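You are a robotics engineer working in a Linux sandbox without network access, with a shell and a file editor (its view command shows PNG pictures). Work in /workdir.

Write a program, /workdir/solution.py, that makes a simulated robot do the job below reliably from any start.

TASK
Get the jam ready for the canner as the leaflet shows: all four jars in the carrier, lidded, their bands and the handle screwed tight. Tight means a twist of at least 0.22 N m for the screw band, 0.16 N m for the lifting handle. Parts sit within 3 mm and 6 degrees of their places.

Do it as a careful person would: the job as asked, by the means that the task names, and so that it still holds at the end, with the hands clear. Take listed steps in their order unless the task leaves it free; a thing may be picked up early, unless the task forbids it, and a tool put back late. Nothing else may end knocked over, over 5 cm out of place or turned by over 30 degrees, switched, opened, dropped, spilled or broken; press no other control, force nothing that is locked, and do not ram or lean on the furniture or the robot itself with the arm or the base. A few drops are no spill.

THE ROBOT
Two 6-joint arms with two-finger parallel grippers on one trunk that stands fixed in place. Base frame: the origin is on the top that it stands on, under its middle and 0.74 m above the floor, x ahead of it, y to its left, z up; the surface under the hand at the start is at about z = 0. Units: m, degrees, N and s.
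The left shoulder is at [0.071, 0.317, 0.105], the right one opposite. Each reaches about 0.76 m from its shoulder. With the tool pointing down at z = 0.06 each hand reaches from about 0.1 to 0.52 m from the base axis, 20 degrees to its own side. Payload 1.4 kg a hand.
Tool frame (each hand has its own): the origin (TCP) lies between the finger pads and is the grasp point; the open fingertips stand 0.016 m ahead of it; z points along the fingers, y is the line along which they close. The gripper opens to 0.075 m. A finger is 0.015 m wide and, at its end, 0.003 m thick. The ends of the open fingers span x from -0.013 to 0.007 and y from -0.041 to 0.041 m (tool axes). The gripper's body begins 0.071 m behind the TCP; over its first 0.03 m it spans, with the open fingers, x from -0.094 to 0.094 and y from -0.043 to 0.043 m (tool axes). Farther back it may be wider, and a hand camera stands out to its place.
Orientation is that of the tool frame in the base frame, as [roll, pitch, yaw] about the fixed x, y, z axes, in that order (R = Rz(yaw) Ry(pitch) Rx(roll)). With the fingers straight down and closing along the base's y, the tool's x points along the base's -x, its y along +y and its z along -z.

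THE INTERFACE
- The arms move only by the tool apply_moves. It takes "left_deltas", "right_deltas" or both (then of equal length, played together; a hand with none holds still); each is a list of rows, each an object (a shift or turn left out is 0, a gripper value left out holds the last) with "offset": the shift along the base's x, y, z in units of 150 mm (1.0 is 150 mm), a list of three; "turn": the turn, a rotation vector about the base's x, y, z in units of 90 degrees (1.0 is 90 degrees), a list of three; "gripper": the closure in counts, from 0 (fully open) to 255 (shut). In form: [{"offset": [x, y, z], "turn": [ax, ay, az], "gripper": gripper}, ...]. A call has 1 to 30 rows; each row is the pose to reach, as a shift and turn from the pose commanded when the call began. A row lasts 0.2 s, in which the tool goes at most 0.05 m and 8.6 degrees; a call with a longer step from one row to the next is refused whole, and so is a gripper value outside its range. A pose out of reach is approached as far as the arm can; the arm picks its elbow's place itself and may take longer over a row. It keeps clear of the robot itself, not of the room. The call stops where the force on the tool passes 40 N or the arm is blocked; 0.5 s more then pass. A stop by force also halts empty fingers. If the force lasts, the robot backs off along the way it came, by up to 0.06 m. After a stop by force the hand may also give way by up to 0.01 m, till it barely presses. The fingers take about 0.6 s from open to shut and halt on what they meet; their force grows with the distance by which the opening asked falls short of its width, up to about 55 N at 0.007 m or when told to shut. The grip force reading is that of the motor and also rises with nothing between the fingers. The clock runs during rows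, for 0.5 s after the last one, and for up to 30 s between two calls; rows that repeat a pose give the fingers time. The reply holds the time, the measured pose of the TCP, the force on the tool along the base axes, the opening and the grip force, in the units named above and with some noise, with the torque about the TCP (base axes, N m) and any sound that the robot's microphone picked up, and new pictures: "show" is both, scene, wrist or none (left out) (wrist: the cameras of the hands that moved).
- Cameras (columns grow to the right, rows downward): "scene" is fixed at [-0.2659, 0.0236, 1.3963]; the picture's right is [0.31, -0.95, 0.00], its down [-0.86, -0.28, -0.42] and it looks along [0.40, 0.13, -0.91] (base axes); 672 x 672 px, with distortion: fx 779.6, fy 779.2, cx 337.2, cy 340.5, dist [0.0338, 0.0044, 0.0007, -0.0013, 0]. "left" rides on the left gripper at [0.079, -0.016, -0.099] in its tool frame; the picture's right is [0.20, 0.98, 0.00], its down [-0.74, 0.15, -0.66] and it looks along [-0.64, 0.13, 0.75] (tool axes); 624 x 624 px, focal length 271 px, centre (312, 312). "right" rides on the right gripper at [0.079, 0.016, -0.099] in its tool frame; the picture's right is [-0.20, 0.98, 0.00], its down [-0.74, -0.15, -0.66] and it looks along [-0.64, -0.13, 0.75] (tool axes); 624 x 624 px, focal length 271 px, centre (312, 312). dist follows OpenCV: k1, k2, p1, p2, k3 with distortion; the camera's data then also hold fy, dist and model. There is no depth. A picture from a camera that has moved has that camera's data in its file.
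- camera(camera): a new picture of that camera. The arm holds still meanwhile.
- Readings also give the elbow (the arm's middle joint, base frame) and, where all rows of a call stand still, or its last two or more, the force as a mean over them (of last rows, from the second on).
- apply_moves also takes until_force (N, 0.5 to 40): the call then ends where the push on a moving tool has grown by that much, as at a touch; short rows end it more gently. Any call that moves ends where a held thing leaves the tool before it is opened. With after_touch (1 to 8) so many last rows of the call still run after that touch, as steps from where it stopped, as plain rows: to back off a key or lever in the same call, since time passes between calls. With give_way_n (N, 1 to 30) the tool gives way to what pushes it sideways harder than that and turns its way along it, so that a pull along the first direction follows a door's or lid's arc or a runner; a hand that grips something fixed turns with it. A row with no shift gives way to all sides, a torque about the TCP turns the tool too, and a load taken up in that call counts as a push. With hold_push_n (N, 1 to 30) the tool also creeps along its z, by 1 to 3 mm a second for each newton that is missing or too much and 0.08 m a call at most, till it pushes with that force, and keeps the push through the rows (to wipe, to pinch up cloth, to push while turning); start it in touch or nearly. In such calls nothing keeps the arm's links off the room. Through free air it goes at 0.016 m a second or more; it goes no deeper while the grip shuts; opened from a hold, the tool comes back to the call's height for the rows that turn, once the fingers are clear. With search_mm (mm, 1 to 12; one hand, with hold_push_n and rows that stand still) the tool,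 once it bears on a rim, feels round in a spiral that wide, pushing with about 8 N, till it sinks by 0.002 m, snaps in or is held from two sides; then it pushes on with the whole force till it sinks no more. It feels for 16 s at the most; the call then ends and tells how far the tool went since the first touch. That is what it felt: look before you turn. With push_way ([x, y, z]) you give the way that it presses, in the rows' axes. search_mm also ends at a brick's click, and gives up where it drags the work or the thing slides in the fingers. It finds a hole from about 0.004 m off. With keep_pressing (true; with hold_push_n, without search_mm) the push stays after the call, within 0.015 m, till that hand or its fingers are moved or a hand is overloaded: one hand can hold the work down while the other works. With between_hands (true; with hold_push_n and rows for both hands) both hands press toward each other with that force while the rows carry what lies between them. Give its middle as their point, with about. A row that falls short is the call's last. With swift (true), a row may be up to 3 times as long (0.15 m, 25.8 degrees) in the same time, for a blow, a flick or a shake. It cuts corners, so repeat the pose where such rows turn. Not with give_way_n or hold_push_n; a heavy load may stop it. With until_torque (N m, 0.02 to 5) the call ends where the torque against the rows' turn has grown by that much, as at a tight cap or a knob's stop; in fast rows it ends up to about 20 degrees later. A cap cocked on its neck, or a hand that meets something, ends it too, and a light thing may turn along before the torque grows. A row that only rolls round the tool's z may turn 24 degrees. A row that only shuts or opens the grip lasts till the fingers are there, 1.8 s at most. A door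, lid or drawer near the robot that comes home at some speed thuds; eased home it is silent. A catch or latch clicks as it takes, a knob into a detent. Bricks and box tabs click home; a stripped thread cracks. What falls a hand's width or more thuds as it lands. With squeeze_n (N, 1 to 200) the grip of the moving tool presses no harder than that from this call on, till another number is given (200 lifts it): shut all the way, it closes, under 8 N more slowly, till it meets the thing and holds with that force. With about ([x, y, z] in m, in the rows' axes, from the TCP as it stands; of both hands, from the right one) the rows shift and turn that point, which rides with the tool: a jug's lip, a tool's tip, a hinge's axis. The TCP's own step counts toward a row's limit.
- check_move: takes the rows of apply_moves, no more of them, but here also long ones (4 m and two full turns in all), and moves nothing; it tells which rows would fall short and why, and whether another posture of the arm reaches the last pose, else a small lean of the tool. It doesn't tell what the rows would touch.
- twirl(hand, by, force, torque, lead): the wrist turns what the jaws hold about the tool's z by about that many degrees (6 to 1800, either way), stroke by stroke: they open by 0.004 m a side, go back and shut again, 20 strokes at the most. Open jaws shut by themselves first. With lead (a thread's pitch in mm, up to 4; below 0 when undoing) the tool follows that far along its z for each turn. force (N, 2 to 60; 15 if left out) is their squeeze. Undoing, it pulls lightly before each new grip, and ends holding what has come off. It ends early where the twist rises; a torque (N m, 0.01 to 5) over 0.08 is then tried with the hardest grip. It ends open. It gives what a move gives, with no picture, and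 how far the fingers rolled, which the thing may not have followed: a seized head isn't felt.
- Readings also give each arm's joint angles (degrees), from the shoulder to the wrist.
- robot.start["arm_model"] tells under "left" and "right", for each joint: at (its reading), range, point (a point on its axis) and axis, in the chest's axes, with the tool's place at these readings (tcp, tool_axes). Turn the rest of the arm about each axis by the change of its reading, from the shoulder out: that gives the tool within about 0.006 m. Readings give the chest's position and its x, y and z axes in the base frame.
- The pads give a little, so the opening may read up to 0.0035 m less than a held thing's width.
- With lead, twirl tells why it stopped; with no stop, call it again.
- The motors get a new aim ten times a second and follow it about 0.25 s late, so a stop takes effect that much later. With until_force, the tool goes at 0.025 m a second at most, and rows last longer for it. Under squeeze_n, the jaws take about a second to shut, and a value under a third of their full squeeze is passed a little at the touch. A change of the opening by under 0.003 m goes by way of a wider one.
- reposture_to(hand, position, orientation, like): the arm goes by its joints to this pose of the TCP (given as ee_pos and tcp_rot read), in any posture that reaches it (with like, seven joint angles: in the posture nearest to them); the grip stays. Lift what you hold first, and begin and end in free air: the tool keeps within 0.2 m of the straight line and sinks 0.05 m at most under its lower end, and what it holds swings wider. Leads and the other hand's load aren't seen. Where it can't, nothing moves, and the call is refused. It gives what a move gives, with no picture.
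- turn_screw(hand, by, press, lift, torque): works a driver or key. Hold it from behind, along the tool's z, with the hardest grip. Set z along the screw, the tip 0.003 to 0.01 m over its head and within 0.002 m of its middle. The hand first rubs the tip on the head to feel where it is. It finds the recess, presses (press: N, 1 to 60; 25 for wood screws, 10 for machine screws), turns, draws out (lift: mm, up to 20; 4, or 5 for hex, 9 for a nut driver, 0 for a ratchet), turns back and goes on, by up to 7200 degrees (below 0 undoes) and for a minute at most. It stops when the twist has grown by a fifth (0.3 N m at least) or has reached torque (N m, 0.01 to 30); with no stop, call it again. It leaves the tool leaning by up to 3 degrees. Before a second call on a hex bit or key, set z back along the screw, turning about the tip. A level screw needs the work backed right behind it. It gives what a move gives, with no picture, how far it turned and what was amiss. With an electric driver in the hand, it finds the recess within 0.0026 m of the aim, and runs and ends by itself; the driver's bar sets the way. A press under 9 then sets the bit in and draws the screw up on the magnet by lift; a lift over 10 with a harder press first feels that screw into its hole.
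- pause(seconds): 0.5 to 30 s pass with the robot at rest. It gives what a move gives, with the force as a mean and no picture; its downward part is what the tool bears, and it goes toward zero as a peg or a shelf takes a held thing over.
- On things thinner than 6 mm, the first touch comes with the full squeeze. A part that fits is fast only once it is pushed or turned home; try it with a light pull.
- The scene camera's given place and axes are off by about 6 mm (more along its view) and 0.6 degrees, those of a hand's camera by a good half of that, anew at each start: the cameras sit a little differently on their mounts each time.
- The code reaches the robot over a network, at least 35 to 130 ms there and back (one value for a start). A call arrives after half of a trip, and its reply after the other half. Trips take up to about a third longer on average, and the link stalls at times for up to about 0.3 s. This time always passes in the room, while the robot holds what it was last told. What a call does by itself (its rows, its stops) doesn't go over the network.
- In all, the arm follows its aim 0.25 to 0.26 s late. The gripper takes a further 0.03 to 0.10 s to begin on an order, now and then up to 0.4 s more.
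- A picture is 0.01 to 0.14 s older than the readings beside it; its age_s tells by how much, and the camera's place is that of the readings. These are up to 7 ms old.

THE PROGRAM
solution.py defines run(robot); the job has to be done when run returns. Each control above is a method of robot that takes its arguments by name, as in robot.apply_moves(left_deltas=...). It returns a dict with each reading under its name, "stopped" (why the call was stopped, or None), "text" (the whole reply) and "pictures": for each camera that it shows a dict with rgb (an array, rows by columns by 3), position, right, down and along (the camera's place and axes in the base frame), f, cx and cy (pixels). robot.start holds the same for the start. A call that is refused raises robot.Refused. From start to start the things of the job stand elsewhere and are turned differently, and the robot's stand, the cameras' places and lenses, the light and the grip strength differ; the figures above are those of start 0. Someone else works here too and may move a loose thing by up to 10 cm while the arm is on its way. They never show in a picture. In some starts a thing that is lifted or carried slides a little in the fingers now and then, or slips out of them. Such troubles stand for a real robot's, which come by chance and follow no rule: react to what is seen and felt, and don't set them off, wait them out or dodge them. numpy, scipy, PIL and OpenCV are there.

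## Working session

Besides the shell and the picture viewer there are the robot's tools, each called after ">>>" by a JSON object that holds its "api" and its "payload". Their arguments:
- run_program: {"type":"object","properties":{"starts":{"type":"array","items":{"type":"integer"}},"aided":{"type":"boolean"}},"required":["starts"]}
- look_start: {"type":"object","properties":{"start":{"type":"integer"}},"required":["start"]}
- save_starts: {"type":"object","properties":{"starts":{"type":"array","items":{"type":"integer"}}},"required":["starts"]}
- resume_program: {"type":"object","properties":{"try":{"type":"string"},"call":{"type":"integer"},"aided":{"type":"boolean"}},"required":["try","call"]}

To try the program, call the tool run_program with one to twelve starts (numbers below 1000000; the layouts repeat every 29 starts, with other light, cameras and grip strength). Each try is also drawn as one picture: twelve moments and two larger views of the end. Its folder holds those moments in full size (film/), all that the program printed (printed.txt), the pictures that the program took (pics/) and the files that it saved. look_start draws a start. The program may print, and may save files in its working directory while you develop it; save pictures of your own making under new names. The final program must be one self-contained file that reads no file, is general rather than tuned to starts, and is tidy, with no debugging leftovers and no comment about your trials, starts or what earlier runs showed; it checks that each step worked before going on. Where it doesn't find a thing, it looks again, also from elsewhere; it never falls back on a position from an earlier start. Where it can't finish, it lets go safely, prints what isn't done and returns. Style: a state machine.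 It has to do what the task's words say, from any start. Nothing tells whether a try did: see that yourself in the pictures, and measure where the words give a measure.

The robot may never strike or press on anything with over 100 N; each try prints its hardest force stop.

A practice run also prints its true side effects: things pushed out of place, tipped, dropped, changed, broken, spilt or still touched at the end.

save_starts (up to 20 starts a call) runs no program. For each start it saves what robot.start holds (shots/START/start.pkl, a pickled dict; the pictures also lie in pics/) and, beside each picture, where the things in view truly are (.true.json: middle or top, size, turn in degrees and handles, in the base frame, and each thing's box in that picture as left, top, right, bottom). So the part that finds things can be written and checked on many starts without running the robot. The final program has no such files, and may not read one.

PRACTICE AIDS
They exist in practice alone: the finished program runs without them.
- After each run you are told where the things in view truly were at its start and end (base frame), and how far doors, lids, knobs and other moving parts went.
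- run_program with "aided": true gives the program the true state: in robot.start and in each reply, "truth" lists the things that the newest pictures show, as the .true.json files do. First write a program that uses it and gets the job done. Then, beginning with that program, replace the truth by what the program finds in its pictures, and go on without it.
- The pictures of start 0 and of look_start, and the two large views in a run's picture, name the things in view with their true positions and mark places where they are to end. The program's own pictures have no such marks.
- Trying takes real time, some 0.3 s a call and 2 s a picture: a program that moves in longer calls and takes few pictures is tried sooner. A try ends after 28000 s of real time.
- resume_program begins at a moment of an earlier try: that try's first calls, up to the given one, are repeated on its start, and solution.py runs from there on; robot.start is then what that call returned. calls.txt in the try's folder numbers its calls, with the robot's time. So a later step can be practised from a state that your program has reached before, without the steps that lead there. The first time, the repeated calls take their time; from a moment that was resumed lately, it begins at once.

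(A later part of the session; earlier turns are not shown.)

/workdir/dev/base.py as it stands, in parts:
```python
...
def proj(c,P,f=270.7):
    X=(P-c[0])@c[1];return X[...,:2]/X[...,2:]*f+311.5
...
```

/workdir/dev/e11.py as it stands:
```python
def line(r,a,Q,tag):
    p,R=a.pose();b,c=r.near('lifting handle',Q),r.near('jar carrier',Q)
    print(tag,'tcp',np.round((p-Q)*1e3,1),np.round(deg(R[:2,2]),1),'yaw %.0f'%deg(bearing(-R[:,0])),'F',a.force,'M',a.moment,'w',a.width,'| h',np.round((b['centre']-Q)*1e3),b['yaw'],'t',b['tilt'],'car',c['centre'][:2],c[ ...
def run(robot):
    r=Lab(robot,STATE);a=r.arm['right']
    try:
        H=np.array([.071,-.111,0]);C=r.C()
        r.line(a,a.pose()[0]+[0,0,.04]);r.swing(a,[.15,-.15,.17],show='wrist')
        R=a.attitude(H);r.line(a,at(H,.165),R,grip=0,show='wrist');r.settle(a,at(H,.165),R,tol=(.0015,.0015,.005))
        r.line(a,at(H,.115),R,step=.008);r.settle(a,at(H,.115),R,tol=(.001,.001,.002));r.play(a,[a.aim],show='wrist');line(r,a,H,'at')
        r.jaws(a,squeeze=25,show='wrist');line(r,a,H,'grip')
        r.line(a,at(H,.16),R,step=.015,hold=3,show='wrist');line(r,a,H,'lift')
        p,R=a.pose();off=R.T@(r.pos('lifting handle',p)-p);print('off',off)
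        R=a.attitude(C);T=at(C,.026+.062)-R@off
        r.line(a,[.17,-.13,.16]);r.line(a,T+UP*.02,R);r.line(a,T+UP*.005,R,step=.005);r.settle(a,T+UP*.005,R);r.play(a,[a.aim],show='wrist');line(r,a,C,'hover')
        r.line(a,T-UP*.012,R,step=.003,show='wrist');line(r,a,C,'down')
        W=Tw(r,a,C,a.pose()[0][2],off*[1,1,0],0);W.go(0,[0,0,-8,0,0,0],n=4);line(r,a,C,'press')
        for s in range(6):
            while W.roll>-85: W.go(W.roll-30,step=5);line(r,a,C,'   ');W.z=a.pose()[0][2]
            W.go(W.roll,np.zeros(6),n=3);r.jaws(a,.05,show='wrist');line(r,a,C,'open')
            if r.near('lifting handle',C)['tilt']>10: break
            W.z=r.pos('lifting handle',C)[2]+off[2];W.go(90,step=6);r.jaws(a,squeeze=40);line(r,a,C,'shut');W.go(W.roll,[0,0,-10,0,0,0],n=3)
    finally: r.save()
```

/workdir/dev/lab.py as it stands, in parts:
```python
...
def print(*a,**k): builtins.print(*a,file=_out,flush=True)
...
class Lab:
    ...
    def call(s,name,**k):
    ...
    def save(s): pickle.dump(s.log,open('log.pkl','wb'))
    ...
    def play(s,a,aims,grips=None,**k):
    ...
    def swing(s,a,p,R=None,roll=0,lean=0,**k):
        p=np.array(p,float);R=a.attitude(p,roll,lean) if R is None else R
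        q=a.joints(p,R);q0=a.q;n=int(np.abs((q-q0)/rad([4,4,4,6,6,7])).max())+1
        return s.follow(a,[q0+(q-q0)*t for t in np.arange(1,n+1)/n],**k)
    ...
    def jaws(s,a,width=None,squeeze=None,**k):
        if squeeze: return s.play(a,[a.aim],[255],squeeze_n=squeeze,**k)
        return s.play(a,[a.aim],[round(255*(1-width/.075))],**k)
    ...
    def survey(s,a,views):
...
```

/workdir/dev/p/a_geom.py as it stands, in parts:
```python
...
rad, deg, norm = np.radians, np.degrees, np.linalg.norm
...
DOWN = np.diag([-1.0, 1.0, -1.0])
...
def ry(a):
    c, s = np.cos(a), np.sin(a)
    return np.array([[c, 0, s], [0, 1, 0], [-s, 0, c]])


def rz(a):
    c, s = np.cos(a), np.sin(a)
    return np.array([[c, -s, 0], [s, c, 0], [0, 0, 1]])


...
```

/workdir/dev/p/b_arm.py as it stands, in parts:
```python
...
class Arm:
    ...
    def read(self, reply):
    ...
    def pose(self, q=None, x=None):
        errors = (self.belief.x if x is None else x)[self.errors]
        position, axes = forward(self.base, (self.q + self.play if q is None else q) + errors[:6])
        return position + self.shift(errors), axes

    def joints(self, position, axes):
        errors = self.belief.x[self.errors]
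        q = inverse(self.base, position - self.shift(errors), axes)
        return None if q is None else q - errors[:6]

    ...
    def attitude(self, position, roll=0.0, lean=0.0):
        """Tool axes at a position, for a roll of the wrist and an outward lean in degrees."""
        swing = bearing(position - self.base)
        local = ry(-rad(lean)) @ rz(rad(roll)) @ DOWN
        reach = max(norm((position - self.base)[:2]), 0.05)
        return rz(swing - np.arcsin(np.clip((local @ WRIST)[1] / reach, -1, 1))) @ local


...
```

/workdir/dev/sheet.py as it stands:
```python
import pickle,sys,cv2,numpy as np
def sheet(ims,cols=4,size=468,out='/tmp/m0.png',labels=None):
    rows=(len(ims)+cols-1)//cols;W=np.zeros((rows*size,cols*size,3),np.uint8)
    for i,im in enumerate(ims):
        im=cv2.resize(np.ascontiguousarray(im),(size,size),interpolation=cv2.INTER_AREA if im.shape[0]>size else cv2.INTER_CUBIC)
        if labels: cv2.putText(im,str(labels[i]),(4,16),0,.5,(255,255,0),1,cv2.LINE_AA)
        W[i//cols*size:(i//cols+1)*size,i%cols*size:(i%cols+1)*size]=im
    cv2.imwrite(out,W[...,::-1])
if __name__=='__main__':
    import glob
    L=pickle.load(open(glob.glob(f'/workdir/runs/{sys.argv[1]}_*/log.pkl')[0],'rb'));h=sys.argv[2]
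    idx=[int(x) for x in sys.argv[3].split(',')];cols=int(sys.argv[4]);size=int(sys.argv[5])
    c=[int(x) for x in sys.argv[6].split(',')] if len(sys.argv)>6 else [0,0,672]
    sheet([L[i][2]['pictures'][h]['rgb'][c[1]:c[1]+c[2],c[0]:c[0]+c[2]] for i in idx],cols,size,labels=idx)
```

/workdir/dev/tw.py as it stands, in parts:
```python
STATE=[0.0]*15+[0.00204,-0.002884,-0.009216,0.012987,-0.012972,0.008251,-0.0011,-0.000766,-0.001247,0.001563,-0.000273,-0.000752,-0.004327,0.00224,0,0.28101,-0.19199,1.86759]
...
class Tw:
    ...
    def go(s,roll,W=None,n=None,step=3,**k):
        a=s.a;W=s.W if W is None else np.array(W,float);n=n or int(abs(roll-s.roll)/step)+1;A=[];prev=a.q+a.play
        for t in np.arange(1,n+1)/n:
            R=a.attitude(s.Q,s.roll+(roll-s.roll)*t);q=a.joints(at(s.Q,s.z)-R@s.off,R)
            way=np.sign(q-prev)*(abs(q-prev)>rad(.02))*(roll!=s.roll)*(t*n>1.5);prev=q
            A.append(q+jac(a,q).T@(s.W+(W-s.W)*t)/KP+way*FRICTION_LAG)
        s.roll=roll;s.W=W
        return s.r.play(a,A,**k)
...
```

```bash
cd /workdir && cat runs/014*/out.txt
```

```text
  settle  [[-0.1, -0.7, -0.4]]
  settle  [[-0.3, -0.3, 1.6]]
at tcp [ -0.3  -0.3 116.5] [0.1 0.2] yaw 87 F [-0.2  1.3  1.3] M [ 0.02  0.04 -0.04] w 0.0745 | h [ 0.  0. 62.] -78.0 t 0 car [0.281, -0.192] 107.0 0
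grip tcp [ -0.   -0.4 116.5] [0.1 0.2] yaw 87 F [ 0.2  1.2 -0.2] M [-0.03  0.03 -0.01] w 0.0311 | h [-1.  0. 62.] -78.0 t 1 car [0.281, -0.192] 107.0 0
lift tcp [  1.3  -2.9 160.5] [ 0.3 -0.5] yaw 87 F [-0.3 -2.1 -1.7] M [-0.01  0.01  0.  ] w 0.0311 | h [  0.  -1. 106.] -79.0 t 1 car [0.281, -0.192] 107.0 0
off [-0.0023  0.0017  0.0545]
  settle  [[3.0, 1.9, -2.0], [-0.7, -0.2, -0.3]]
hover tcp [ -2.3  -2.8 147.2] [-0.4 -0.1] yaw 26 F [ 1.  -0.1 -0.1] M [ 0.01 -0.01 -0.04] w 0.0311 | h [-1. -1. 96.] -139.0 t 0 car [0.281, -0.192] 107.0 0
down tcp [ -0.1  -1.2 135.2] [0.6 0.5] yaw 26 F [2.8 0.6 5. ] M [-0.13  0.02  0.09] w 0.0308 | h [-0. -0. 84.] -139.0 t 0 car [0.281, -0.192] 107.0 0
press tcp [  0.3  -1.4 134.8] [0.7 0.5] yaw 26 F [-0.3  1.2  6.7] M [-0.07  0.    0.01] w 0.0308 | h [-0. -0. 84.] -139.0 t 0 car [0.281, -0.192] 107.0 0
    tcp [ -0.1  -0.6 134.5] [0.6 0.1] yaw -8 F [1.6 1.  8.7] M [ 0.02 -0.06  0.07] w 0.0308 | h [-0. -0. 84.] -174.0 t 0 car [0.281, -0.192] 107.0 0
    tcp [ -0.7  -0.4 134.1] [ 0.7 -0.3] yaw -42 F [1.8 0.5 7.6] M [ 0.09 -0.16  0.07] w 0.0308 | h [-0. -0. 84.] 153.0 t 0 car [0.281, -0.192] 107.0 0
    tcp [ -1.4   0.8 133.6] [ 0.6 -0.6] yaw -73 F [ 2.2 -0.3  8.3] M [ 0.04 -0.14  0.07] w 0.0308 | h [-0. -0. 84.] 120.0 t 0 car [0.281, -0.192] 107.0 0
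open tcp [ -0.8   1.1 134. ] [ 0.6 -0.4] yaw -74 F [-0.6 -0.4  0.2] M [-0.02 -0.08  0.03] w 0.05 | h [-0. -0. 84.] 120.0 t 0 car [0.281, -0.192] 107.0 0
shut tcp [  2.2  -2.6 139.4] [ 0.3 -0.2] yaw 126 F [1.9 1.2 1.7] M [-0.03  0.12 -0.02] w 0.0308 | h [-0. -0. 84.] 120.0 t 0 car [0.281, -0.192] 107.0 0
    tcp [  0.5  -2.2 138.4] [-0.4 -0.4] yaw 96 F [-1.5 -1.8  8.2] M [0.05 0.11 0.04] w 0.0308 | h [-0. -0. 84.] 89.0 t 0 car [0.281, -0.192] 107.0 0
    tcp [ -0.9  -2.5 138.2] [-0.6 -0.3] yaw 63 F [-1.9 -1.5  8.5] M [ 0.   -0.09  0.09] w 0.0311 | h [-0. -0. 84.] 56.0 t 0 car [0.281, -0.192] 107.0 0
    tcp [ -2.3  -2.  138.1] [-0.3  0.1] yaw 27 F [0.4 0.8 9.9] M [-0.16 -0.05  0.07] w 0.0311 | h [-0. -0. 84.] 20.0 t 0 car [0.281, -0.192] 107.0 0
    tcp [ -2.6  -0.5 137.8] [0.1 0.1] yaw -8 F [ 0.6  1.5 10.2] M [-0.11  0.05  0.06] w 0.0311 | h [-0. -0. 83.] -15.0 t 0 car [0.281, -0.192] 107.0 0
    tcp [ -2.3   0.7 137.3] [0.2 0.2] yaw -42 F [1.6 0.4 9.5] M [ 0.08 -0.17  0.08] w 0.0311 | h [-0. -0. 83.] -49.0 t 0 car [0.281, -0.192] 107.0 0
    tcp [ -1.6   2.  136.8] [ 0.5 -0.2] yaw -73 F [ 0.9 -0.3  9.7] M [ 0.01 -0.13  0.06] w 0.0311 | h [-0. -0. 83.] -81.0 t 0 car [0.281, -0.192] 107.0 0
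open tcp [ -1.4   3.  137.4] [0.5 0.1] yaw -74 F [ 0.7 -0.1 -0.2] M [-0.01 -0.01 -0.02] w 0.05 | h [-0. -0. 83.] -82.0 t 0 car [0.281, -0.192] 107.0 0
shut tcp [  2.1  -2.6 136.6] [-0.2 -0. ] yaw 126 F [1.3 1.  0.5] M [-0.02  0.03  0.  ] w 0.0308 | h [-0. -0. 83.] -82.0 t 0 car [0.281, -0.192] 107.0 0
    tcp [  0.7  -2.2 135.7] [-0.8 -0.2] yaw 96 F [ 0.7 -1.1  7.8] M [-0.03  0.14  0.06] w 0.0311 | h [-0. -0. 83.] -112.0 t 0 car [0.281, -0.192] 107.0 0
    tcp [ -0.8  -2.2 135.3] [-0.6 -0. ] yaw 63 F [-1.7 -1.2  7.8] M [-0.04  0.04  0.03] w 0.0308 | h [-0. -0. 83.] -146.0 t 0 car [0.281, -0.192] 107.0 0
    tcp [ -2.2  -1.7 134.9] [-0.4  0. ] yaw 27 F [-0.1  0.2  7.9] M [0.04 0.02 0.07] w 0.0308 | h [-0. -0. 83.] 179.0 t 0 car [0.281, -0.192] 107.0 0
    tcp [ -2.3  -0.4 134.7] [-0.1  0.1] yaw -8 F [ 0.9  2.1 10.1] M [ 0.01 -0.16  0.06] w 0.0308 | h [-0. -0. 83.] 144.0 t 0 car [0.281, -0.192] 107.0 0
    tcp [ -2.1   0.8 134.2] [0.4 0. ] yaw -42 F [ 1.1 -0.1  8.9] M [ 0.08 -0.12  0.07] w 0.0308 | h [-0. -0. 83.] 109.0 t 0 car [0.281, -0.192] 107.0 0
    tcp [ -2.1   2.1 133.8] [ 0.5 -0.2] yaw -73 F [ 1.2 -0.6  9.7] M [ 0.01 -0.06  0.07] w 0.0308 | h [-0. -0. 83.] 78.0 t 0 car [0.281, -0.192] 107.0 0
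open tcp [ -1.3   2.5 134.4] [0.6 0.1] yaw -74 F [ 0.2 -0.7  0.4] M [-0.05 -0.02  0.02] w 0.05 | h [-0. -0. 83.] 77.0 t 0 car [0.281, -0.192] 107.0 0
shut tcp [  1.2  -0.9 137.5] [-0.1  0. ] yaw 126 F [ 2.  -0.4  0.5] M [ 0.05 -0.07 -0.01] w 0.0308 | h [-0. -0. 83.] 77.0 t 0 car [0.281, -0.192] 107.0 0
    tcp [  0.7  -0.8 136.2] [-0.7 -0. ] yaw 96 F [-1.   0.3  8. ] M [-0.11  0.1   0.03] w 0.0308 | h [-0. -0. 83.] 47.0 t 0 car [0.281, -0.192] 107.0 0
    tcp [  0.1  -1.1 136. ] [-0.2  0.3] yaw 63 F [-1.   0.6 10.2] M [-0.09  0.12  0.12] w 0.0308 | h [-0. -0. 83.] 13.0 t 0 car [0.281, -0.192] 107.0 0
    tcp [ -0.4  -1.3 135.8] [0.1 0.3] yaw 27 F [-0.2  0.5  8.8] M [-0.11  0.03  0.05] w 0.0308 | h [-0. -0. 82.] -22.0 t 0 car [0.281, -0.192] 107.0 0
    tcp [ -0.5  -0.8 135.5] [0.7 0.1] yaw -8 F [ 1.7  1.5 10.2] M [-0.1  -0.05  0.05] w 0.0308 | h [-0. -0. 82.] -57.0 t 0 car [0.281, -0.192] 107.0 0
    tcp [ -0.5  -0.5 135.1] [ 0.7 -0.4] yaw -42 F [ 1.3  1.  10.5] M [-0.01 -0.11  0.05] w 0.0308 | h [-0. -0. 82.] -91.0 t 0 car [0.281, -0.192] 107.0 0
    tcp [ -1.4   0.7 134.6] [ 0.6 -0.6] yaw -73 F [ 2.3 -1.2 10.2] M [-0.03 -0.04  0.07] w 0.0308 | h [-0. -0. 82.] -123.0 t 0 car [0.281, -0.192] 107.0 0
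open tcp [ -1.3   1.7 135.2] [ 0.6 -0.3] yaw -74 F [ 0.2 -0.5 -0.2] M [ 0.   -0.04  0.04] w 0.05 | h [-0. -0. 82.] -124.0 t 0 car [0.281, -0.192] 107.0 0
shut tcp [  2.6  -3.1 137.3] [ 0.1 -0.3] yaw 126 F [2.4 1.  1.8] M [ 0.02  0.   -0.06] w 0.0311 | h [-0. -0. 82.] -124.0 t 0 car [0.281, -0.192] 107.0 0
    tcp [  0.6  -2.6 136.2] [-0.4 -0.4] yaw 96 F [-1.7 -1.  10.4] M [0.11 0.09 0.06] w 0.0311 | h [-0. -0. 82.] -154.0 t 0 car [0.281, -0.192] 107.0 0
    tcp [ -0.8  -2.8 136.2] [-0.7 -0.3] yaw 62 F [-0.9  0.   7.9] M [-0.03  0.01  0.06] w 0.0311 | h [-0. -0. 82.] 172.0 t 0 car [0.281, -0.192] 107.0 0
    tcp [ -2.9  -2.3 136. ] [-0.5 -0. ] yaw 27 F [ 0.3  0.8 10.5] M [-0.2  -0.03  0.07] w 0.0311 | h [-0. -0. 82.] 137.0 t 0 car [0.281, -0.192] 107.0 0
    tcp [ -3.4  -0.  135.8] [0.2 0.1] yaw -8 F [ 2.   0.9 10.8] M [-0.09  0.05  0.06] w 0.0311 | h [-0. -0. 82.] 102.0 t 0 car [0.281, -0.192] 107.0 0
    tcp [ -2.8   1.  135.3] [0.2 0.1] yaw -42 F [1.8 1.2 9.8] M [-0.14 -0.12  0.05] w 0.0311 | h [-0. -0. 82.] 69.0 t 0 car [0.281, -0.192] 107.0 0
    tcp [ -1.8   2.5 135.1] [0.4 0.1] yaw -73 F [ 1.3  0.1 10.3] M [-0.02 -0.09  0.04] w 0.0311 | h [-0. -0. 82.] 37.0 t 0 car [0.281, -0.192] 107.0 0
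open tcp [ -1.3   3.2 135.6] [0.5 0.3] yaw -74 F [ 1.1  1.  -0.2] M [ 0.01 -0.02  0.04] w 0.05 | h [-0. -0. 82.] 36.0 t 0 car [0.281, -0.192] 107.0 0
shut tcp [  1.3  -0.8 137.4] [-0.3  0.1] yaw 126 F [1.5 0.7 0.8] M [-0.01  0.06 -0.06] w 0.0311 | h [-0. -0. 82.] 36.0 t 0 car [0.281, -0.192] 107.0 0
    tcp [  0.5   0.  136.1] [-0.6  0.2] yaw 96 F [-1.7 -1.2  9.2] M [-0.08  0.17  0.08] w 0.0311 | h [-0. -0. 82.] 6.0 t 0 car [0.281, -0.192] 107.0 0
    tcp [  0.3  -0.7 136. ] [-0.2  0.5] yaw 63 F [-0.5  0.6  9.9] M [-0.08  0.15  0.09] w 0.0311 | h [-0. -0. 81.] -27.0 t 0 car [0.281, -0.192] 107.0 0
    tcp [ -0.2  -0.8 135.9] [0.3 0.4] yaw 27 F [0.9 1.2 9.8] M [0.02 0.18 0.09] w 0.0311 | h [-0. -0. 81.] -63.0 t 0 car [0.281, -0.192] 107.0 0
    tcp [ -0.1  -0.9 135.6] [ 0.7 -0.1] yaw -8 F [1.1 1.1 9.5] M [-0.11 -0.01  0.04] w 0.0311 | h [-0. -0. 81.] -97.0 t 0 car [0.281, -0.192] 107.0 0
    tcp [ -0.6  -0.8 135.2] [ 0.8 -0.5] yaw -42 F [ 2.4  0.9 10.1] M [-0.15 -0.01  0.09] w 0.0311 | h [-0. -0. 81.] -132.0 t 0 car [0.281, -0.192] 107.0 0
    tcp [ -1.2   0.2 134.8] [ 0.7 -0.9] yaw -73 F [ 0.1 -0.3  9.4] M [-0.05 -0.15  0.09] w 0.0311 | h [-0. -0. 81.] -163.0 t 0 car [0.281, -0.192] 107.0 0
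open tcp [ -1.1   1.2 135.4] [ 0.6 -0.6] yaw -74 F [-0.7 -0.4  0.1] M [-0.06 -0.07  0.05] w 0.05 | h [-0. -0. 81.] -163.0 t 0 car [0.281, -0.192] 107.0 0
shut tcp [  1.5  -1.1 136.4] [-0.1 -0.4] yaw 126 F [1.2 1.1 2.1] M [-0.01  0.04 -0.07] w 0.0308 | h [-0. -0. 81.] -163.0 t 0 car [0.281, -0.192] 107.0 0
```

```bash
cd /workdir/dev && tail -1 ../runs/014*/calls.txt && python3 - <<'E'
s=open('e11.py').read()
open('e12.py','w').write(s[:s.index('def run(')]+'''def run(robot):
    r=Lab(robot,STATE);a=r.arm['right']
    try:
        C=r.C();r.call('apply_moves',right_deltas=[{}],show='wrist');off=np.array([-.002,0,0]);W=Tw(r,a,C,.136,off,90);r.jaws(a,squeeze=200);n=0;W.go(90,[0,0,-12,0,0,0],n=3)
        for s in range(4):
            while W.roll>-85 and n<16:
                if a.moment[2]>.13 or n: n+=1;W.go(W.roll-4,[0,0,-12 if n<8 else -30,0,0,0],n=4)
                else: W.go(W.roll-10,step=3)
                line(r,a,C,'   ');W.z=a.pose()[0][2]
            W.go(W.roll,np.zeros(6),n=3);r.jaws(a,.05,show='wrist');line(r,a,C,'open')
            if n>=16: break
            W.z=.135;W.go(90,step=6);r.jaws(a,squeeze=200);line(r,a,C,'shut');W.go(W.roll,[0,0,-12,0,0,0],n=3)
    finally: r.save()
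''')
E
cat p/a_geom.py p/b_arm.py lab.py tw.py e12.py > ../solution.py
```

```text
129 255.2 s apply_moves
```

>>> {"api": "resume_program", "payload": {"try": "014_start19", "call": 129, "aided": true}}

```text
start 19: the program ran to its end; ended at 338 s after 60 calls; force stops 0; side effects: none; picture: runs/015_start19/film.png
truly, at the start (base frame, m): jar carrier middle [0.281, -0.192, 0.013], turned 107.0 degrees; jam jar middle [0.267, 0.02, 0.035], turned -83.0 degrees; jar lid middle [0.444, -0.387, 0.008], turned -84.0 degrees; jam jar middle [0.407, 0.063, 0.035], turned 31.0 degrees; jar lid middle [0.144, -0.369, 0.008], turned -134.0 degrees; jam jar middle [0.134, 0.073, 0.035], turned -165.0 degrees; jar lid middle [0.308, -0.399, 0.008], turned -66.0 degrees; jam jar middle [0.226, 0.122, 0.035], turned 78.0 degrees; jar lid middle [0.163, -0.513, 0.008], turned 38.0 degrees; screw band middle [0.16, -0.666, 0.011], turned 6.0 degrees; screw band middle [0.306, -0.523, 0.011], turned 60.0 degrees; screw band middle [0.393, -0.533, 0.011], turned -108.0 degrees; screw band middle [0.338, -0.646, 0.011], turned 42.0 degrees; lifting handle middle [0.071, -0.111, 0.062], turned -78.0 degrees; handle holder middle [0.323, 0.19, 0.014], turned -90.0 degrees; leaflet middle [0.645, -0.286, 0.133], turned -75.0 degrees
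truly, at the end (base frame, m): jar carrier middle [0.281, -0.192, 0.013], turned 106.0 degrees; jam jar middle [0.249, -0.25, 0.04], turned -127.0 degrees; jar lid middle [0.444, -0.387, 0.008], turned -84.0 degrees; jam jar middle [0.407, 0.063, 0.035], turned 31.0 degrees; jar lid middle [0.144, -0.369, 0.008], turned -134.0 degrees; jam jar middle [0.134, 0.073, 0.035], turned -165.0 degrees; jar lid middle [0.249, -0.25, 0.077], turned -30.0 degrees; jam jar middle [0.226, 0.122, 0.035], turned 78.0 degrees; jar lid middle [0.163, -0.513, 0.008], turned 38.0 degrees; screw band middle [0.16, -0.666, 0.011], turned 6.0 degrees; screw band middle [0.306, -0.523, 0.011], turned 60.0 degrees; screw band middle [0.393, -0.533, 0.011], turned -108.0 degrees; screw band middle [0.338, -0.646, 0.011], turned 42.0 degrees; lifting handle middle [0.281, -0.192, 0.08], turned -139.0 degrees; handle holder middle [0.323, 0.19, 0.014], turned -90.0 degrees; leaflet middle [0.645, -0.286, 0.133], turned -75.0 degrees
```

```bash
cd /workdir && cat runs/015*/out.txt | tail -45
```

```text
    tcp [  0.2  -0.7 134.8] [-0.2  0. ] yaw 85 F [-0.3  0.6 11.4] M [-0.11  0.1   0.06] w 0.0308 | h [-0. -0. 81.] 156.0 t 0 car [0.281, -0.192] 107.0 0
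    tcp [ -0.1  -0.4 134.8] [-0.1 -0. ] yaw 74 F [-0.6 -1.2 11.5] M [0.05 0.13 0.04] w 0.0308 | h [-0. -0. 81.] 144.0 t 0 car [0.281, -0.192] 107.0 0
    tcp [ -0.2  -0.2 134.8] [-0.1  0. ] yaw 62 F [-1.6 -1.3 11. ] M [ 0.1   0.   -0.01] w 0.0308 | h [-0. -0. 81.] 133.0 t 0 car [0.281, -0.192] 107.0 0
    tcp [ -0.2  -0.1 134.7] [-0.1 -0. ] yaw 51 F [-0.7 -1.6 10.8] M [ 0.25 -0.05  0.06] w 0.0308 | h [-0. -0. 81.] 122.0 t 0 car [0.281, -0.192] 107.0 0
    tcp [ -0.6  -0.5 134.6] [-0.  0.] yaw 39 F [-0.2  0.1 11.6] M [-0.08  0.09  0.06] w 0.0308 | h [-0. -0. 81.] 110.0 t 0 car [0.281, -0.192] 107.0 0
    tcp [ -0.7  -0.6 134.6] [ 0.  -0.1] yaw 27 F [ 0.4  0.6 11.5] M [-0.05  0.    0.05] w 0.0308 | h [-0. -0. 81.] 98.0 t 0 car [0.281, -0.192] 107.0 0
    tcp [ -0.5  -0.4 134.5] [ 0.4 -0.1] yaw 15 F [ 1.6 -0.5 13.5] M [0.07 0.06 0.06] w 0.0308 | h [-0. -0. 81.] 86.0 t 0 car [0.281, -0.192] 107.0 0
    tcp [ -0.6  -0.6 134.4] [ 0.6 -0.3] yaw 4 F [ 3.1  0.4 12.5] M [-0.02  0.17  0.09] w 0.0308 | h [-0. -0. 81.] 75.0 t 0 car [0.281, -0.192] 107.0 0
    tcp [ -0.7  -0.6 134.2] [ 0.8 -0.3] yaw -8 F [ 3.1 -0.7 14.1] M [-0.21  0.09  0.03] w 0.0308 | h [-0. -0. 81.] 63.0 t 0 car [0.281, -0.192] 107.0 0
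    tcp [ -0.5  -0.5 134.1] [ 0.8 -0.5] yaw -20 F [ 1.6  0.5 13.5] M [-0.22  0.05  0.05] w 0.0308 | h [-0. -0. 81.] 51.0 t 0 car [0.281, -0.192] 107.0 0
    tcp [ -0.3  -0.4 133.9] [ 0.6 -0.6] yaw -31 F [ 0.8  1.4 13. ] M [-0.38  0.04  0.07] w 0.0308 | h [-0. -0. 81.] 40.0 t 0 car [0.281, -0.192] 107.0 0
    tcp [ -0.4   0.  133.8] [ 0.5 -0.6] yaw -42 F [ 1.9 -0.5 13.8] M [-0.13  0.05  0.05] w 0.0308 | h [-0. -0. 81.] 29.0 t 0 car [0.281, -0.192] 107.0 0
    tcp [ -0.3  -0.  133.7] [ 0.5 -0.7] yaw -53 F [ 0.3  0.  12.7] M [ 0.01 -0.33  0.06] w 0.0308 | h [-0. -0. 81.] 19.0 t 0 car [0.281, -0.192] 107.0 0
    tcp [ -0.7   0.  133.5] [ 0.4 -0.8] yaw -63 F [ 2.8  2.3 14.1] M [-0.29  0.24  0.05] w 0.0308 | h [-0. -0. 81.] 8.0 t 0 car [0.281, -0.192] 107.0 0
    tcp [ -0.9   0.4 133.5] [ 0.2 -0.9] yaw -74 F [ 2.   1.3 13.6] M [-0.25  0.31  0.07] w 0.0308 | h [-0. -0. 80.] -3.0 t 0 car [0.281, -0.192] 107.0 0
open tcp [ -0.6   0.7 134.4] [ 0.3 -0.5] yaw -74 F [0.3 0.3 0.6] M [ 0.01  0.04 -0.01] w 0.0497 | h [-0. -0. 81.] -3.0 t 0 car [0.281, -0.192] 107.0 0
shut tcp [  2.2  -2.9 134.9] [ 0.  -0.4] yaw 126 F [3.1 1.6 1.6] M [-0.17  0.07 -0.01] w 0.0308 | h [-0. -0. 81.] -3.0 t 0 car [0.281, -0.192] 107.0 0
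    tcp [  1.8  -2.4 133.7] [-0.3 -0.3] yaw 117 F [ 0.9 -1.2  9.7] M [0.   0.12 0.04] w 0.0308 | h [-0. -0. 80.] -12.0 t 0 car [0.281, -0.192] 107.0 0
    tcp [  1.   -1.9 133.6] [-0.1 -0.2] yaw 107 F [-0.4 -0.2 12.3] M [0.03 0.17 0.08] w 0.0308 | h [-0. -0. 80.] -22.0 t 0 car [0.281, -0.192] 107.0 0
    tcp [  0.3  -2.5 133.3] [-0.1 -0.2] yaw 96 F [-1.6 -0.1 11.8] M [-0.01  0.07  0.05] w 0.0308 | h [-0. -0. 80.] -33.0 t 0 car [0.281, -0.192] 107.0 0
    tcp [ -0.   -2.5 133.2] [-0.2 -0.3] yaw 85 F [-1.6 -1.3 11.5] M [-0.05 -0.1   0.05] w 0.0308 | h [-0. -0. 80.] -43.0 t 0 car [0.281, -0.192] 107.0 0
    tcp [ -0.2  -2.  133.4] [-0.2 -0.3] yaw 74 F [-0.8 -1.1 10.8] M [ 0.01 -0.01  0.09] w 0.0308 | h [-0. -0. 80.] -55.0 t 0 car [0.281, -0.192] 107.0 0
    tcp [ -1.2  -1.9 133.2] [-0.1 -0.2] yaw 62 F [-1.  -1.5 11.7] M [-0.01  0.28  0.08] w 0.0308 | h [-0. -0. 80.] -66.0 t 0 car [0.281, -0.192] 107.0 0
    tcp [ -1.   -1.5 133. ] [-0.4 -0.4] yaw 51 F [-3.2 -0.7 10. ] M [ 0.02 -0.21  0.05] w 0.0308 | h [-0. -0. 80.] -77.0 t 0 car [0.281, -0.192] 107.0 0
    tcp [ -1.6  -1.3 133. ] [-0.4 -0.4] yaw 39 F [-1.7 -0.9 11.7] M [0.02 0.11 0.08] w 0.0308 | h [-0. -0. 80.] -89.0 t 0 car [0.281, -0.192] 107.0 0
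    tcp [ -2.3  -1.1 132.9] [-0.3 -0.4] yaw 27 F [ 1.  -0.9 13. ] M [0.03 0.15 0.04] w 0.0308 | h [-0. -0. 80.] -101.0 t 0 car [0.281, -0.192] 107.0 0
    tcp [ -2.4  -0.7 132.8] [ 0.2 -0.2] yaw 15 F [ 2.  1. 13.] M [-0.02  0.15  0.09] w 0.0308 | h [-0. -0. 80.] -112.0 t 0 car [0.281, -0.192] 107.0 0
    tcp [ -2.5  -0.6 132.8] [ 0.2 -0.3] yaw 4 F [ 2.6  0.6 13.4] M [0.   0.06 0.24] w 0.0308 | h [-0. -0. 80.] -123.0 t 0 car [0.281, -0.192] 106.0 0
    tcp [ -2.5  -0.5 132.8] [ 0.3 -0.3] yaw -0 F [ 3.   0.4 13.4] M [-0.04  0.04  0.25] w 0.0308 | h [-0. -0. 80.] -127.0 t 0 car [0.281, -0.192] 106.0 0
    tcp [ -2.5  -0.5 132.6] [ 0.6 -0.2] yaw -4 F [ 0.9  0.2 13. ] M [-0.12 -0.06  0.32] w 0.0308 | h [-0. -0. 80.] -131.0 t 0 car [0.281, -0.192] 106.0 0
    tcp [ -2.1  -0.5 132.4] [ 0.4 -0.2] yaw -9 F [ 2.2  1.  13.4] M [-0.1  -0.06  0.34] w 0.0304 | h [-0. -0. 80.] -135.0 t 0 car [0.281, -0.192] 106.0 0
    tcp [ -2.1  -0.2 132.4] [ 0.4 -0.2] yaw -13 F [ 1.2  0.4 12.9] M [-0.07 -0.06  0.4 ] w 0.0304 | h [-0. -0. 80.] -139.0 t 0 car [0.281, -0.192] 106.0 0
    tcp [ -2.7   0.3 132.3] [ 0.7 -0.2] yaw -16 F [ 1.3  1.3 13.6] M [-0.06 -0.03  0.56] w 0.0304 | h [-0. -0. 80.] -139.0 t 0 car [0.281, -0.192] 106.0 0
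    tcp [ -2.5   0.5 131.9] [ 0.7 -0.4] yaw -20 F [ 2.3  1.2 13.3] M [-0.18  0.03  0.84] w 0.0308 | h [-0. -0. 80.] -139.0 t 0 car [0.281, -0.192] 106.0 0
    tcp [ -1.6  -0.3 131.6] [ 1.2 -0.2] yaw -25 F [ 1.9  1.6 14.5] M [-0.33  0.09  0.66] w 0.0308 | h [-0. -0. 80.] -139.0 t 0 car [0.281, -0.192] 106.0 0
    tcp [ -2.1  -0.9 126.3] [ 0.7 -0.9] yaw -31 F [ 1.   0.7 26.7] M [-0.24  0.07  0.39] w 0.0308 | h [-0. -0. 80.] -139.0 t 0 car [0.281, -0.192] 106.0 0
    tcp [ -1.8  -1.1 124.1] [ 0.7 -1. ] yaw -36 F [ 0.1  0.6 29.8] M [-0.23  0.01  0.31] w 0.0308 | h [-0. -0. 80.] -139.0 t 0 car [0.281, -0.192] 106.0 0
    tcp [ -1.7  -1.  123. ] [ 1.1 -1. ] yaw -40 F [ 2.   1.1 29.8] M [-0.16  0.05  0.54] w 0.0308 | h [-0. -0. 80.] -139.0 t 0 car [0.281, -0.192] 106.0 0
    tcp [ -1.5  -1.2 122. ] [ 1.2 -1. ] yaw -42 F [ 0.8 -0.1 29.8] M [-0.18  0.01  0.8 ] w 0.0304 | h [-0. -0. 80.] -139.0 t 0 car [0.281, -0.192] 106.0 0
    tcp [ -1.4  -1.4 120.6] [ 1.  -1.2] yaw -47 F [ 0.3  1.1 29.3] M [-0.12 -0.11  0.61] w 0.0308 | h [-0. -0. 80.] -140.0 t 0 car [0.281, -0.192] 106.0 0
    tcp [ -1.7  -1.  119. ] [ 0.8 -1.3] yaw -53 F [-1.   1.2 28.6] M [-0.07 -0.14  0.4 ] w 0.0308 | h [-0. -0. 80.] -139.0 t 0 car [0.281, -0.192] 106.0 0
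    tcp [ -1.6  -1.4 117. ] [ 0.6 -1. ] yaw -58 F [-0.5  1.4 29.8] M [-0.17 -0.02  0.15] w 0.0301 | h [-0. -0. 80.] -139.0 t 0 car [0.281, -0.192] 106.0 0
    tcp [ -1.8  -0.9 115.8] [ 0.7 -1. ] yaw -61 F [ 1.7 -0.2 31.5] M [-0.06  0.12  0.53] w 0.0301 | h [-0. -0. 80.] -140.0 t 0 car [0.281, -0.192] 106.0 0
    tcp [ -2.   -0.9 115.4] [ 1. -1.] yaw -63 F [ 0.6 -0.4 30.5] M [-0.14  0.09  0.78] w 0.0301 | h [-0. -0. 80.] -140.0 t 0 car [0.281, -0.192] 106.0 0
open tcp [  1.8   2.4 118.3] [ 1.3 -0.1] yaw -67 F [ 0.1 -0.5  0.9] M [-0.03 -0.02  0.06] w 0.05 | h [-0. -0. 80.] -139.0 t 0 car [0.281, -0.192] 106.0 0
```

```bash
cd /workdir/dev
ls ../runs; cat e4.py; python3 - <<'E'
import pickle,glob
for f in sorted(glob.glob('../runs/00[67]*/log.pkl')):
    L=pickle.load(open(f,'rb'));print(f,[(i,list(l[2]['pictures'])) for i,l in enumerate(L) if l[2]['pictures']])
E
```

```text
003_start2
004_start2
005_start2
006_start2
007_start1
007_start19
007_start2
008_start16
008_start2
008_start27
009_start1
009_start19
010_start19
011_start19
012_start19
013_start19
014_start19
015_start19
def run(robot):
    r=Lab(robot);h='left'
    try:
        o=r.go(h,r.C+[0,0,.11],show='wrist');r.calib(h,o);r.say(h)
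        r.repost(h);r.say(h,'repost');print(r.extra())
        r.repost(h,*r.toread(h,r.C+[0,0,.12],pose_at(h,r.C+[0,0,.12],0,10)));r.say(h,'repost');print(r.extra())
        def side(P,d,z,lean=45):
            u=(P-base(h))*[1,1,0];u/=np.linalg.norm(u)
            r.go(h,P+u*d+[0,0,.17],lean=lean)
            r.go(h,P+u*d+[0,0,z],lean=lean,show='wrist');r.say(h,'side')
            r.go(h,P+u*d+[0,0,.17],lean=lean)
        side(r.C,.0,.06)
        side(np.array([.569,.393,0]),-.05,.07)
        side(np.array([.458,.004,0]),.03,.035)
        side(np.array([.334,-.124,0]),.035,.04)
        r.go(h,[.25,.3,.22],lean=30)
        side(np.array([.22,.592,0]),.0,.10,40)
    finally: r.save()
../runs/006_start2/log.pkl [(0, ['scene', 'right', 'left']), (1, ['left']), (5, ['left']), (8, ['left']), (11, ['left']), (14, ['left']), (18, ['left'])]
../runs/007_start1/log.pkl [(0, ['scene', 'right', 'left']), (2, ['left']), (3, ['left']), (4, ['left']), (5, ['left']), (6, ['left']), (7, ['left']), (8, ['left']), (9, ['left']), (10, ['left']), (11, ['left']), (12, ['left']), (13, ['left']), (14, ['left']), (15, ['left']), (16, ['left']), (17, ['left']), (18, ['left']), (19, ['left']), (20, ['left']), (21, ['left']), (22, ['left']), (23, ['left']), (24, ['left']), (25, ['left']), (26, ['left']), (27, ['left']), (28, ['left']), (30, ['left']), (31, ['left']), (32, ['left']), (34, ['left']), (35, ['left']), (36, ['left']), (37, ['left']), (38, ['left']), (39, ['left']), (40, ['left'])]
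../runs/007_start19/log.pkl [(0, ['scene', 'right', 'left']), (2, ['right']), (3, ['right']), (4, ['right']), (5, ['right']), (6, ['right']), (7, ['right']), (8, ['right']), (9, ['right']), (10, ['right']), (11, ['right']), (12, ['right']), (13, ['right']), (14, ['right']), (15, ['right']), (16, ['right']), (17, ['right']), (18, ['right']), (19, ['right']), (20, ['right']), (21, ['right']), (22, ['right']), (23, ['right']), (24, ['right']), (25, ['right']), (26, ['right']), (27, ['right']), (28, ['right']), (29, ['right']), (30, ['right']), (31, ['right']), (33, ['right']), (34, ['right']), (35, ['right']), (36, ['right']), (37, ['right']), (38, ['right']), (39, ['right'])]
../runs/007_start2/log.pkl [(0, ['scene', 'right', 'left']), (2, ['left']), (3, ['left']), (4, ['left']), (5, ['left']), (6, ['left']), (7, ['left']), (8, ['left']), (9, ['left']), (10, ['left']), (11, ['left']), (12, ['left']), (13, ['left']), (14, ['left']), (15, ['left']), (16, ['left']), (17, ['left']), (18, ['left']), (19, ['left']), (20, ['left']), (21, ['left']), (22, ['left']), (23, ['left']), (24, ['left']), (25, ['left']), (26, ['left']), (27, ['left']), (28, ['left']), (29, ['left']), (30, ['left']), (31, ['left']), (33, ['left']), (34, ['left']), (35, ['left']), (36, ['left']), (37, ['left']), (38, ['left']), (39, ['left'])]
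```

```bash
cd /workdir/dev && cat > e13.py <<'E'
def run(robot):
    r=Lab(robot);a=r.arm['right'];b=r.arm['left']
    try:
        for h in(a,b): r.line(h,h.pose()[0]+[0,0,.06],lean=15)
        r.survey(a,[(0,10,.17,0),(70,10,.16,0),(-70,10,.16,0)])
        P=np.array([.25,-.10,.13]);R=a.attitude(P);r.swing(a,P,R)
        E=np.array([.30,.12,.20]);Rb=rz(rad(-100))@ry(-rad(45))@DOWN;print(b.joints(E,Rb))
        r.swing(b,E,Rb,hold=3,show='wrist')
        for roll,w in((0,.075),(-55,.075),(35,.075),(35,.03),(-55,.03),(100,.044)):
            r.line(a,P,roll=roll,grip=round(255*(1-w/.075)),hold=3);r.play(b,[b.aim],show='wrist')
    finally: r.save()
E
cat p/a_geom.py p/b_arm.py lab.py e13.py > ../solution.py
```

```text
(no output)
```

>>> {"api": "run_program", "payload": {"starts": [19], "aided": true}}

```text
start 19: the program ran to its end; ended at 54 s after 20 calls; force stops 0; side effects: none; picture: runs/016_start19/film.png
truly, at the start (base frame, m): jar carrier middle [0.281, -0.192, 0.013], turned 107.0 degrees; jam jar middle [0.267, 0.02, 0.035], turned -83.0 degrees; jar lid middle [0.444, -0.387, 0.008], turned -84.0 degrees; jam jar middle [0.407, 0.063, 0.035], turned 31.0 degrees; jar lid middle [0.144, -0.369, 0.008], turned -134.0 degrees; jam jar middle [0.134, 0.073, 0.035], turned -165.0 degrees; jar lid middle [0.308, -0.399, 0.008], turned -66.0 degrees; jam jar middle [0.226, 0.122, 0.035], turned 78.0 degrees; jar lid middle [0.163, -0.513, 0.008], turned 38.0 degrees; screw band middle [0.16, -0.666, 0.011], turned 6.0 degrees; screw band middle [0.306, -0.523, 0.011], turned 60.0 degrees; screw band middle [0.393, -0.533, 0.011], turned -108.0 degrees; screw band middle [0.338, -0.646, 0.011], turned 42.0 degrees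; lifting handle middle [0.071, -0.111, 0.062], turned -78.0 degrees; handle holder middle [0.323, 0.19, 0.014], turned -90.0 degrees; leaflet middle [0.645, -0.286, 0.133], turned -75.0 degrees
truly, at the end (base frame, m): jar carrier middle [0.281, -0.192, 0.013], turned 107.0 degrees; jam jar middle [0.267, 0.02, 0.035], turned -83.0 degrees; jar lid middle [0.444, -0.387, 0.008], turned -84.0 degrees; jam jar middle [0.407, 0.063, 0.035], turned 31.0 degrees; jar lid middle [0.144, -0.369, 0.008], turned -134.0 degrees; jam jar middle [0.134, 0.073, 0.035], turned -165.0 degrees; jar lid middle [0.308, -0.399, 0.008], turned -66.0 degrees; jam jar middle [0.226, 0.122, 0.035], turned 78.0 degrees; jar lid middle [0.163, -0.513, 0.008], turned 38.0 degrees; screw band middle [0.16, -0.666, 0.011], turned 6.0 degrees; screw band middle [0.306, -0.523, 0.011], turned 60.0 degrees; screw band middle [0.393, -0.533, 0.011], turned -108.0 degrees; screw band middle [0.338, -0.646, 0.011], turned 42.0 degrees; lifting handle middle [0.071, -0.111, 0.062], turned -78.0 degrees; handle holder middle [0.323, 0.19, 0.014], turned -90.0 degrees; leaflet middle [0.645, -0.286, 0.133], turned -75.0 degrees
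```

```bash
cd /workdir/dev && cat ../runs/016*/out.txt; cat > a12.py <<'E'
from base import *
import pickle
from sheet import sheet
L=pickle.load(open('../runs/016_start19/log.pkl','rb'));ims=[]
for n,k,o in L[1:]:
    if 'left' in o['pictures']:
        im=cv2.resize(o['pictures']['left']['rgb'],None,fx=2,fy=2,interpolation=cv2.INTER_CUBIC);im=(255*(im/255.)**.6).astype(np.uint8);c=k['st']['left'][4];p,R=k['st']['right'][3]
        for ax,col in((0,(255,0,0)),(1,(0,255,0))):
            for z in(.016,0,-.03,-.071,-.1,-.14):
                for t in np.arange(-.1,.101,.02):
                    v=np.array([0,0,z]);v[ax]=t;u=proj(c,p+R@v)*2+.5;cv2.circle(im,tuple(np.round(u).astype(int)),2,col if abs(t)>1e-6 else (255,255,0),-1)
        ims.append(cv2.rotate(im[200:1100,200:1100],cv2.ROTATE_180))
sheet(ims[1:],3,640)
E
python3 a12.py
```

```text
calib right 12 0.41 [ 0.17 -0.08 -0.03  0.49 -0.49  0.48] [-1.6 -0.5 -0.3  1.7  0.3 -0. ] [ 0.03  0.04 -0.01]
calib right 12 0.25 [ 0.11 -0.15 -0.03  0.47 -0.6   0.55] [-1.5 -0.3 -0.2  2.   0.  -0.1] [-0.03  0.12  0.  ]
calib right 12 0.39 [ 0.17 -0.09 -0.17  0.33 -0.74  0.5 ] [-1.4 -1.  -0.1  1.7 -0.1  0.3] [-0.23  0.17 -0.01]
[-0.356  -0.0294  1.6301  1.3623 -0.7691 -1.3169]
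```

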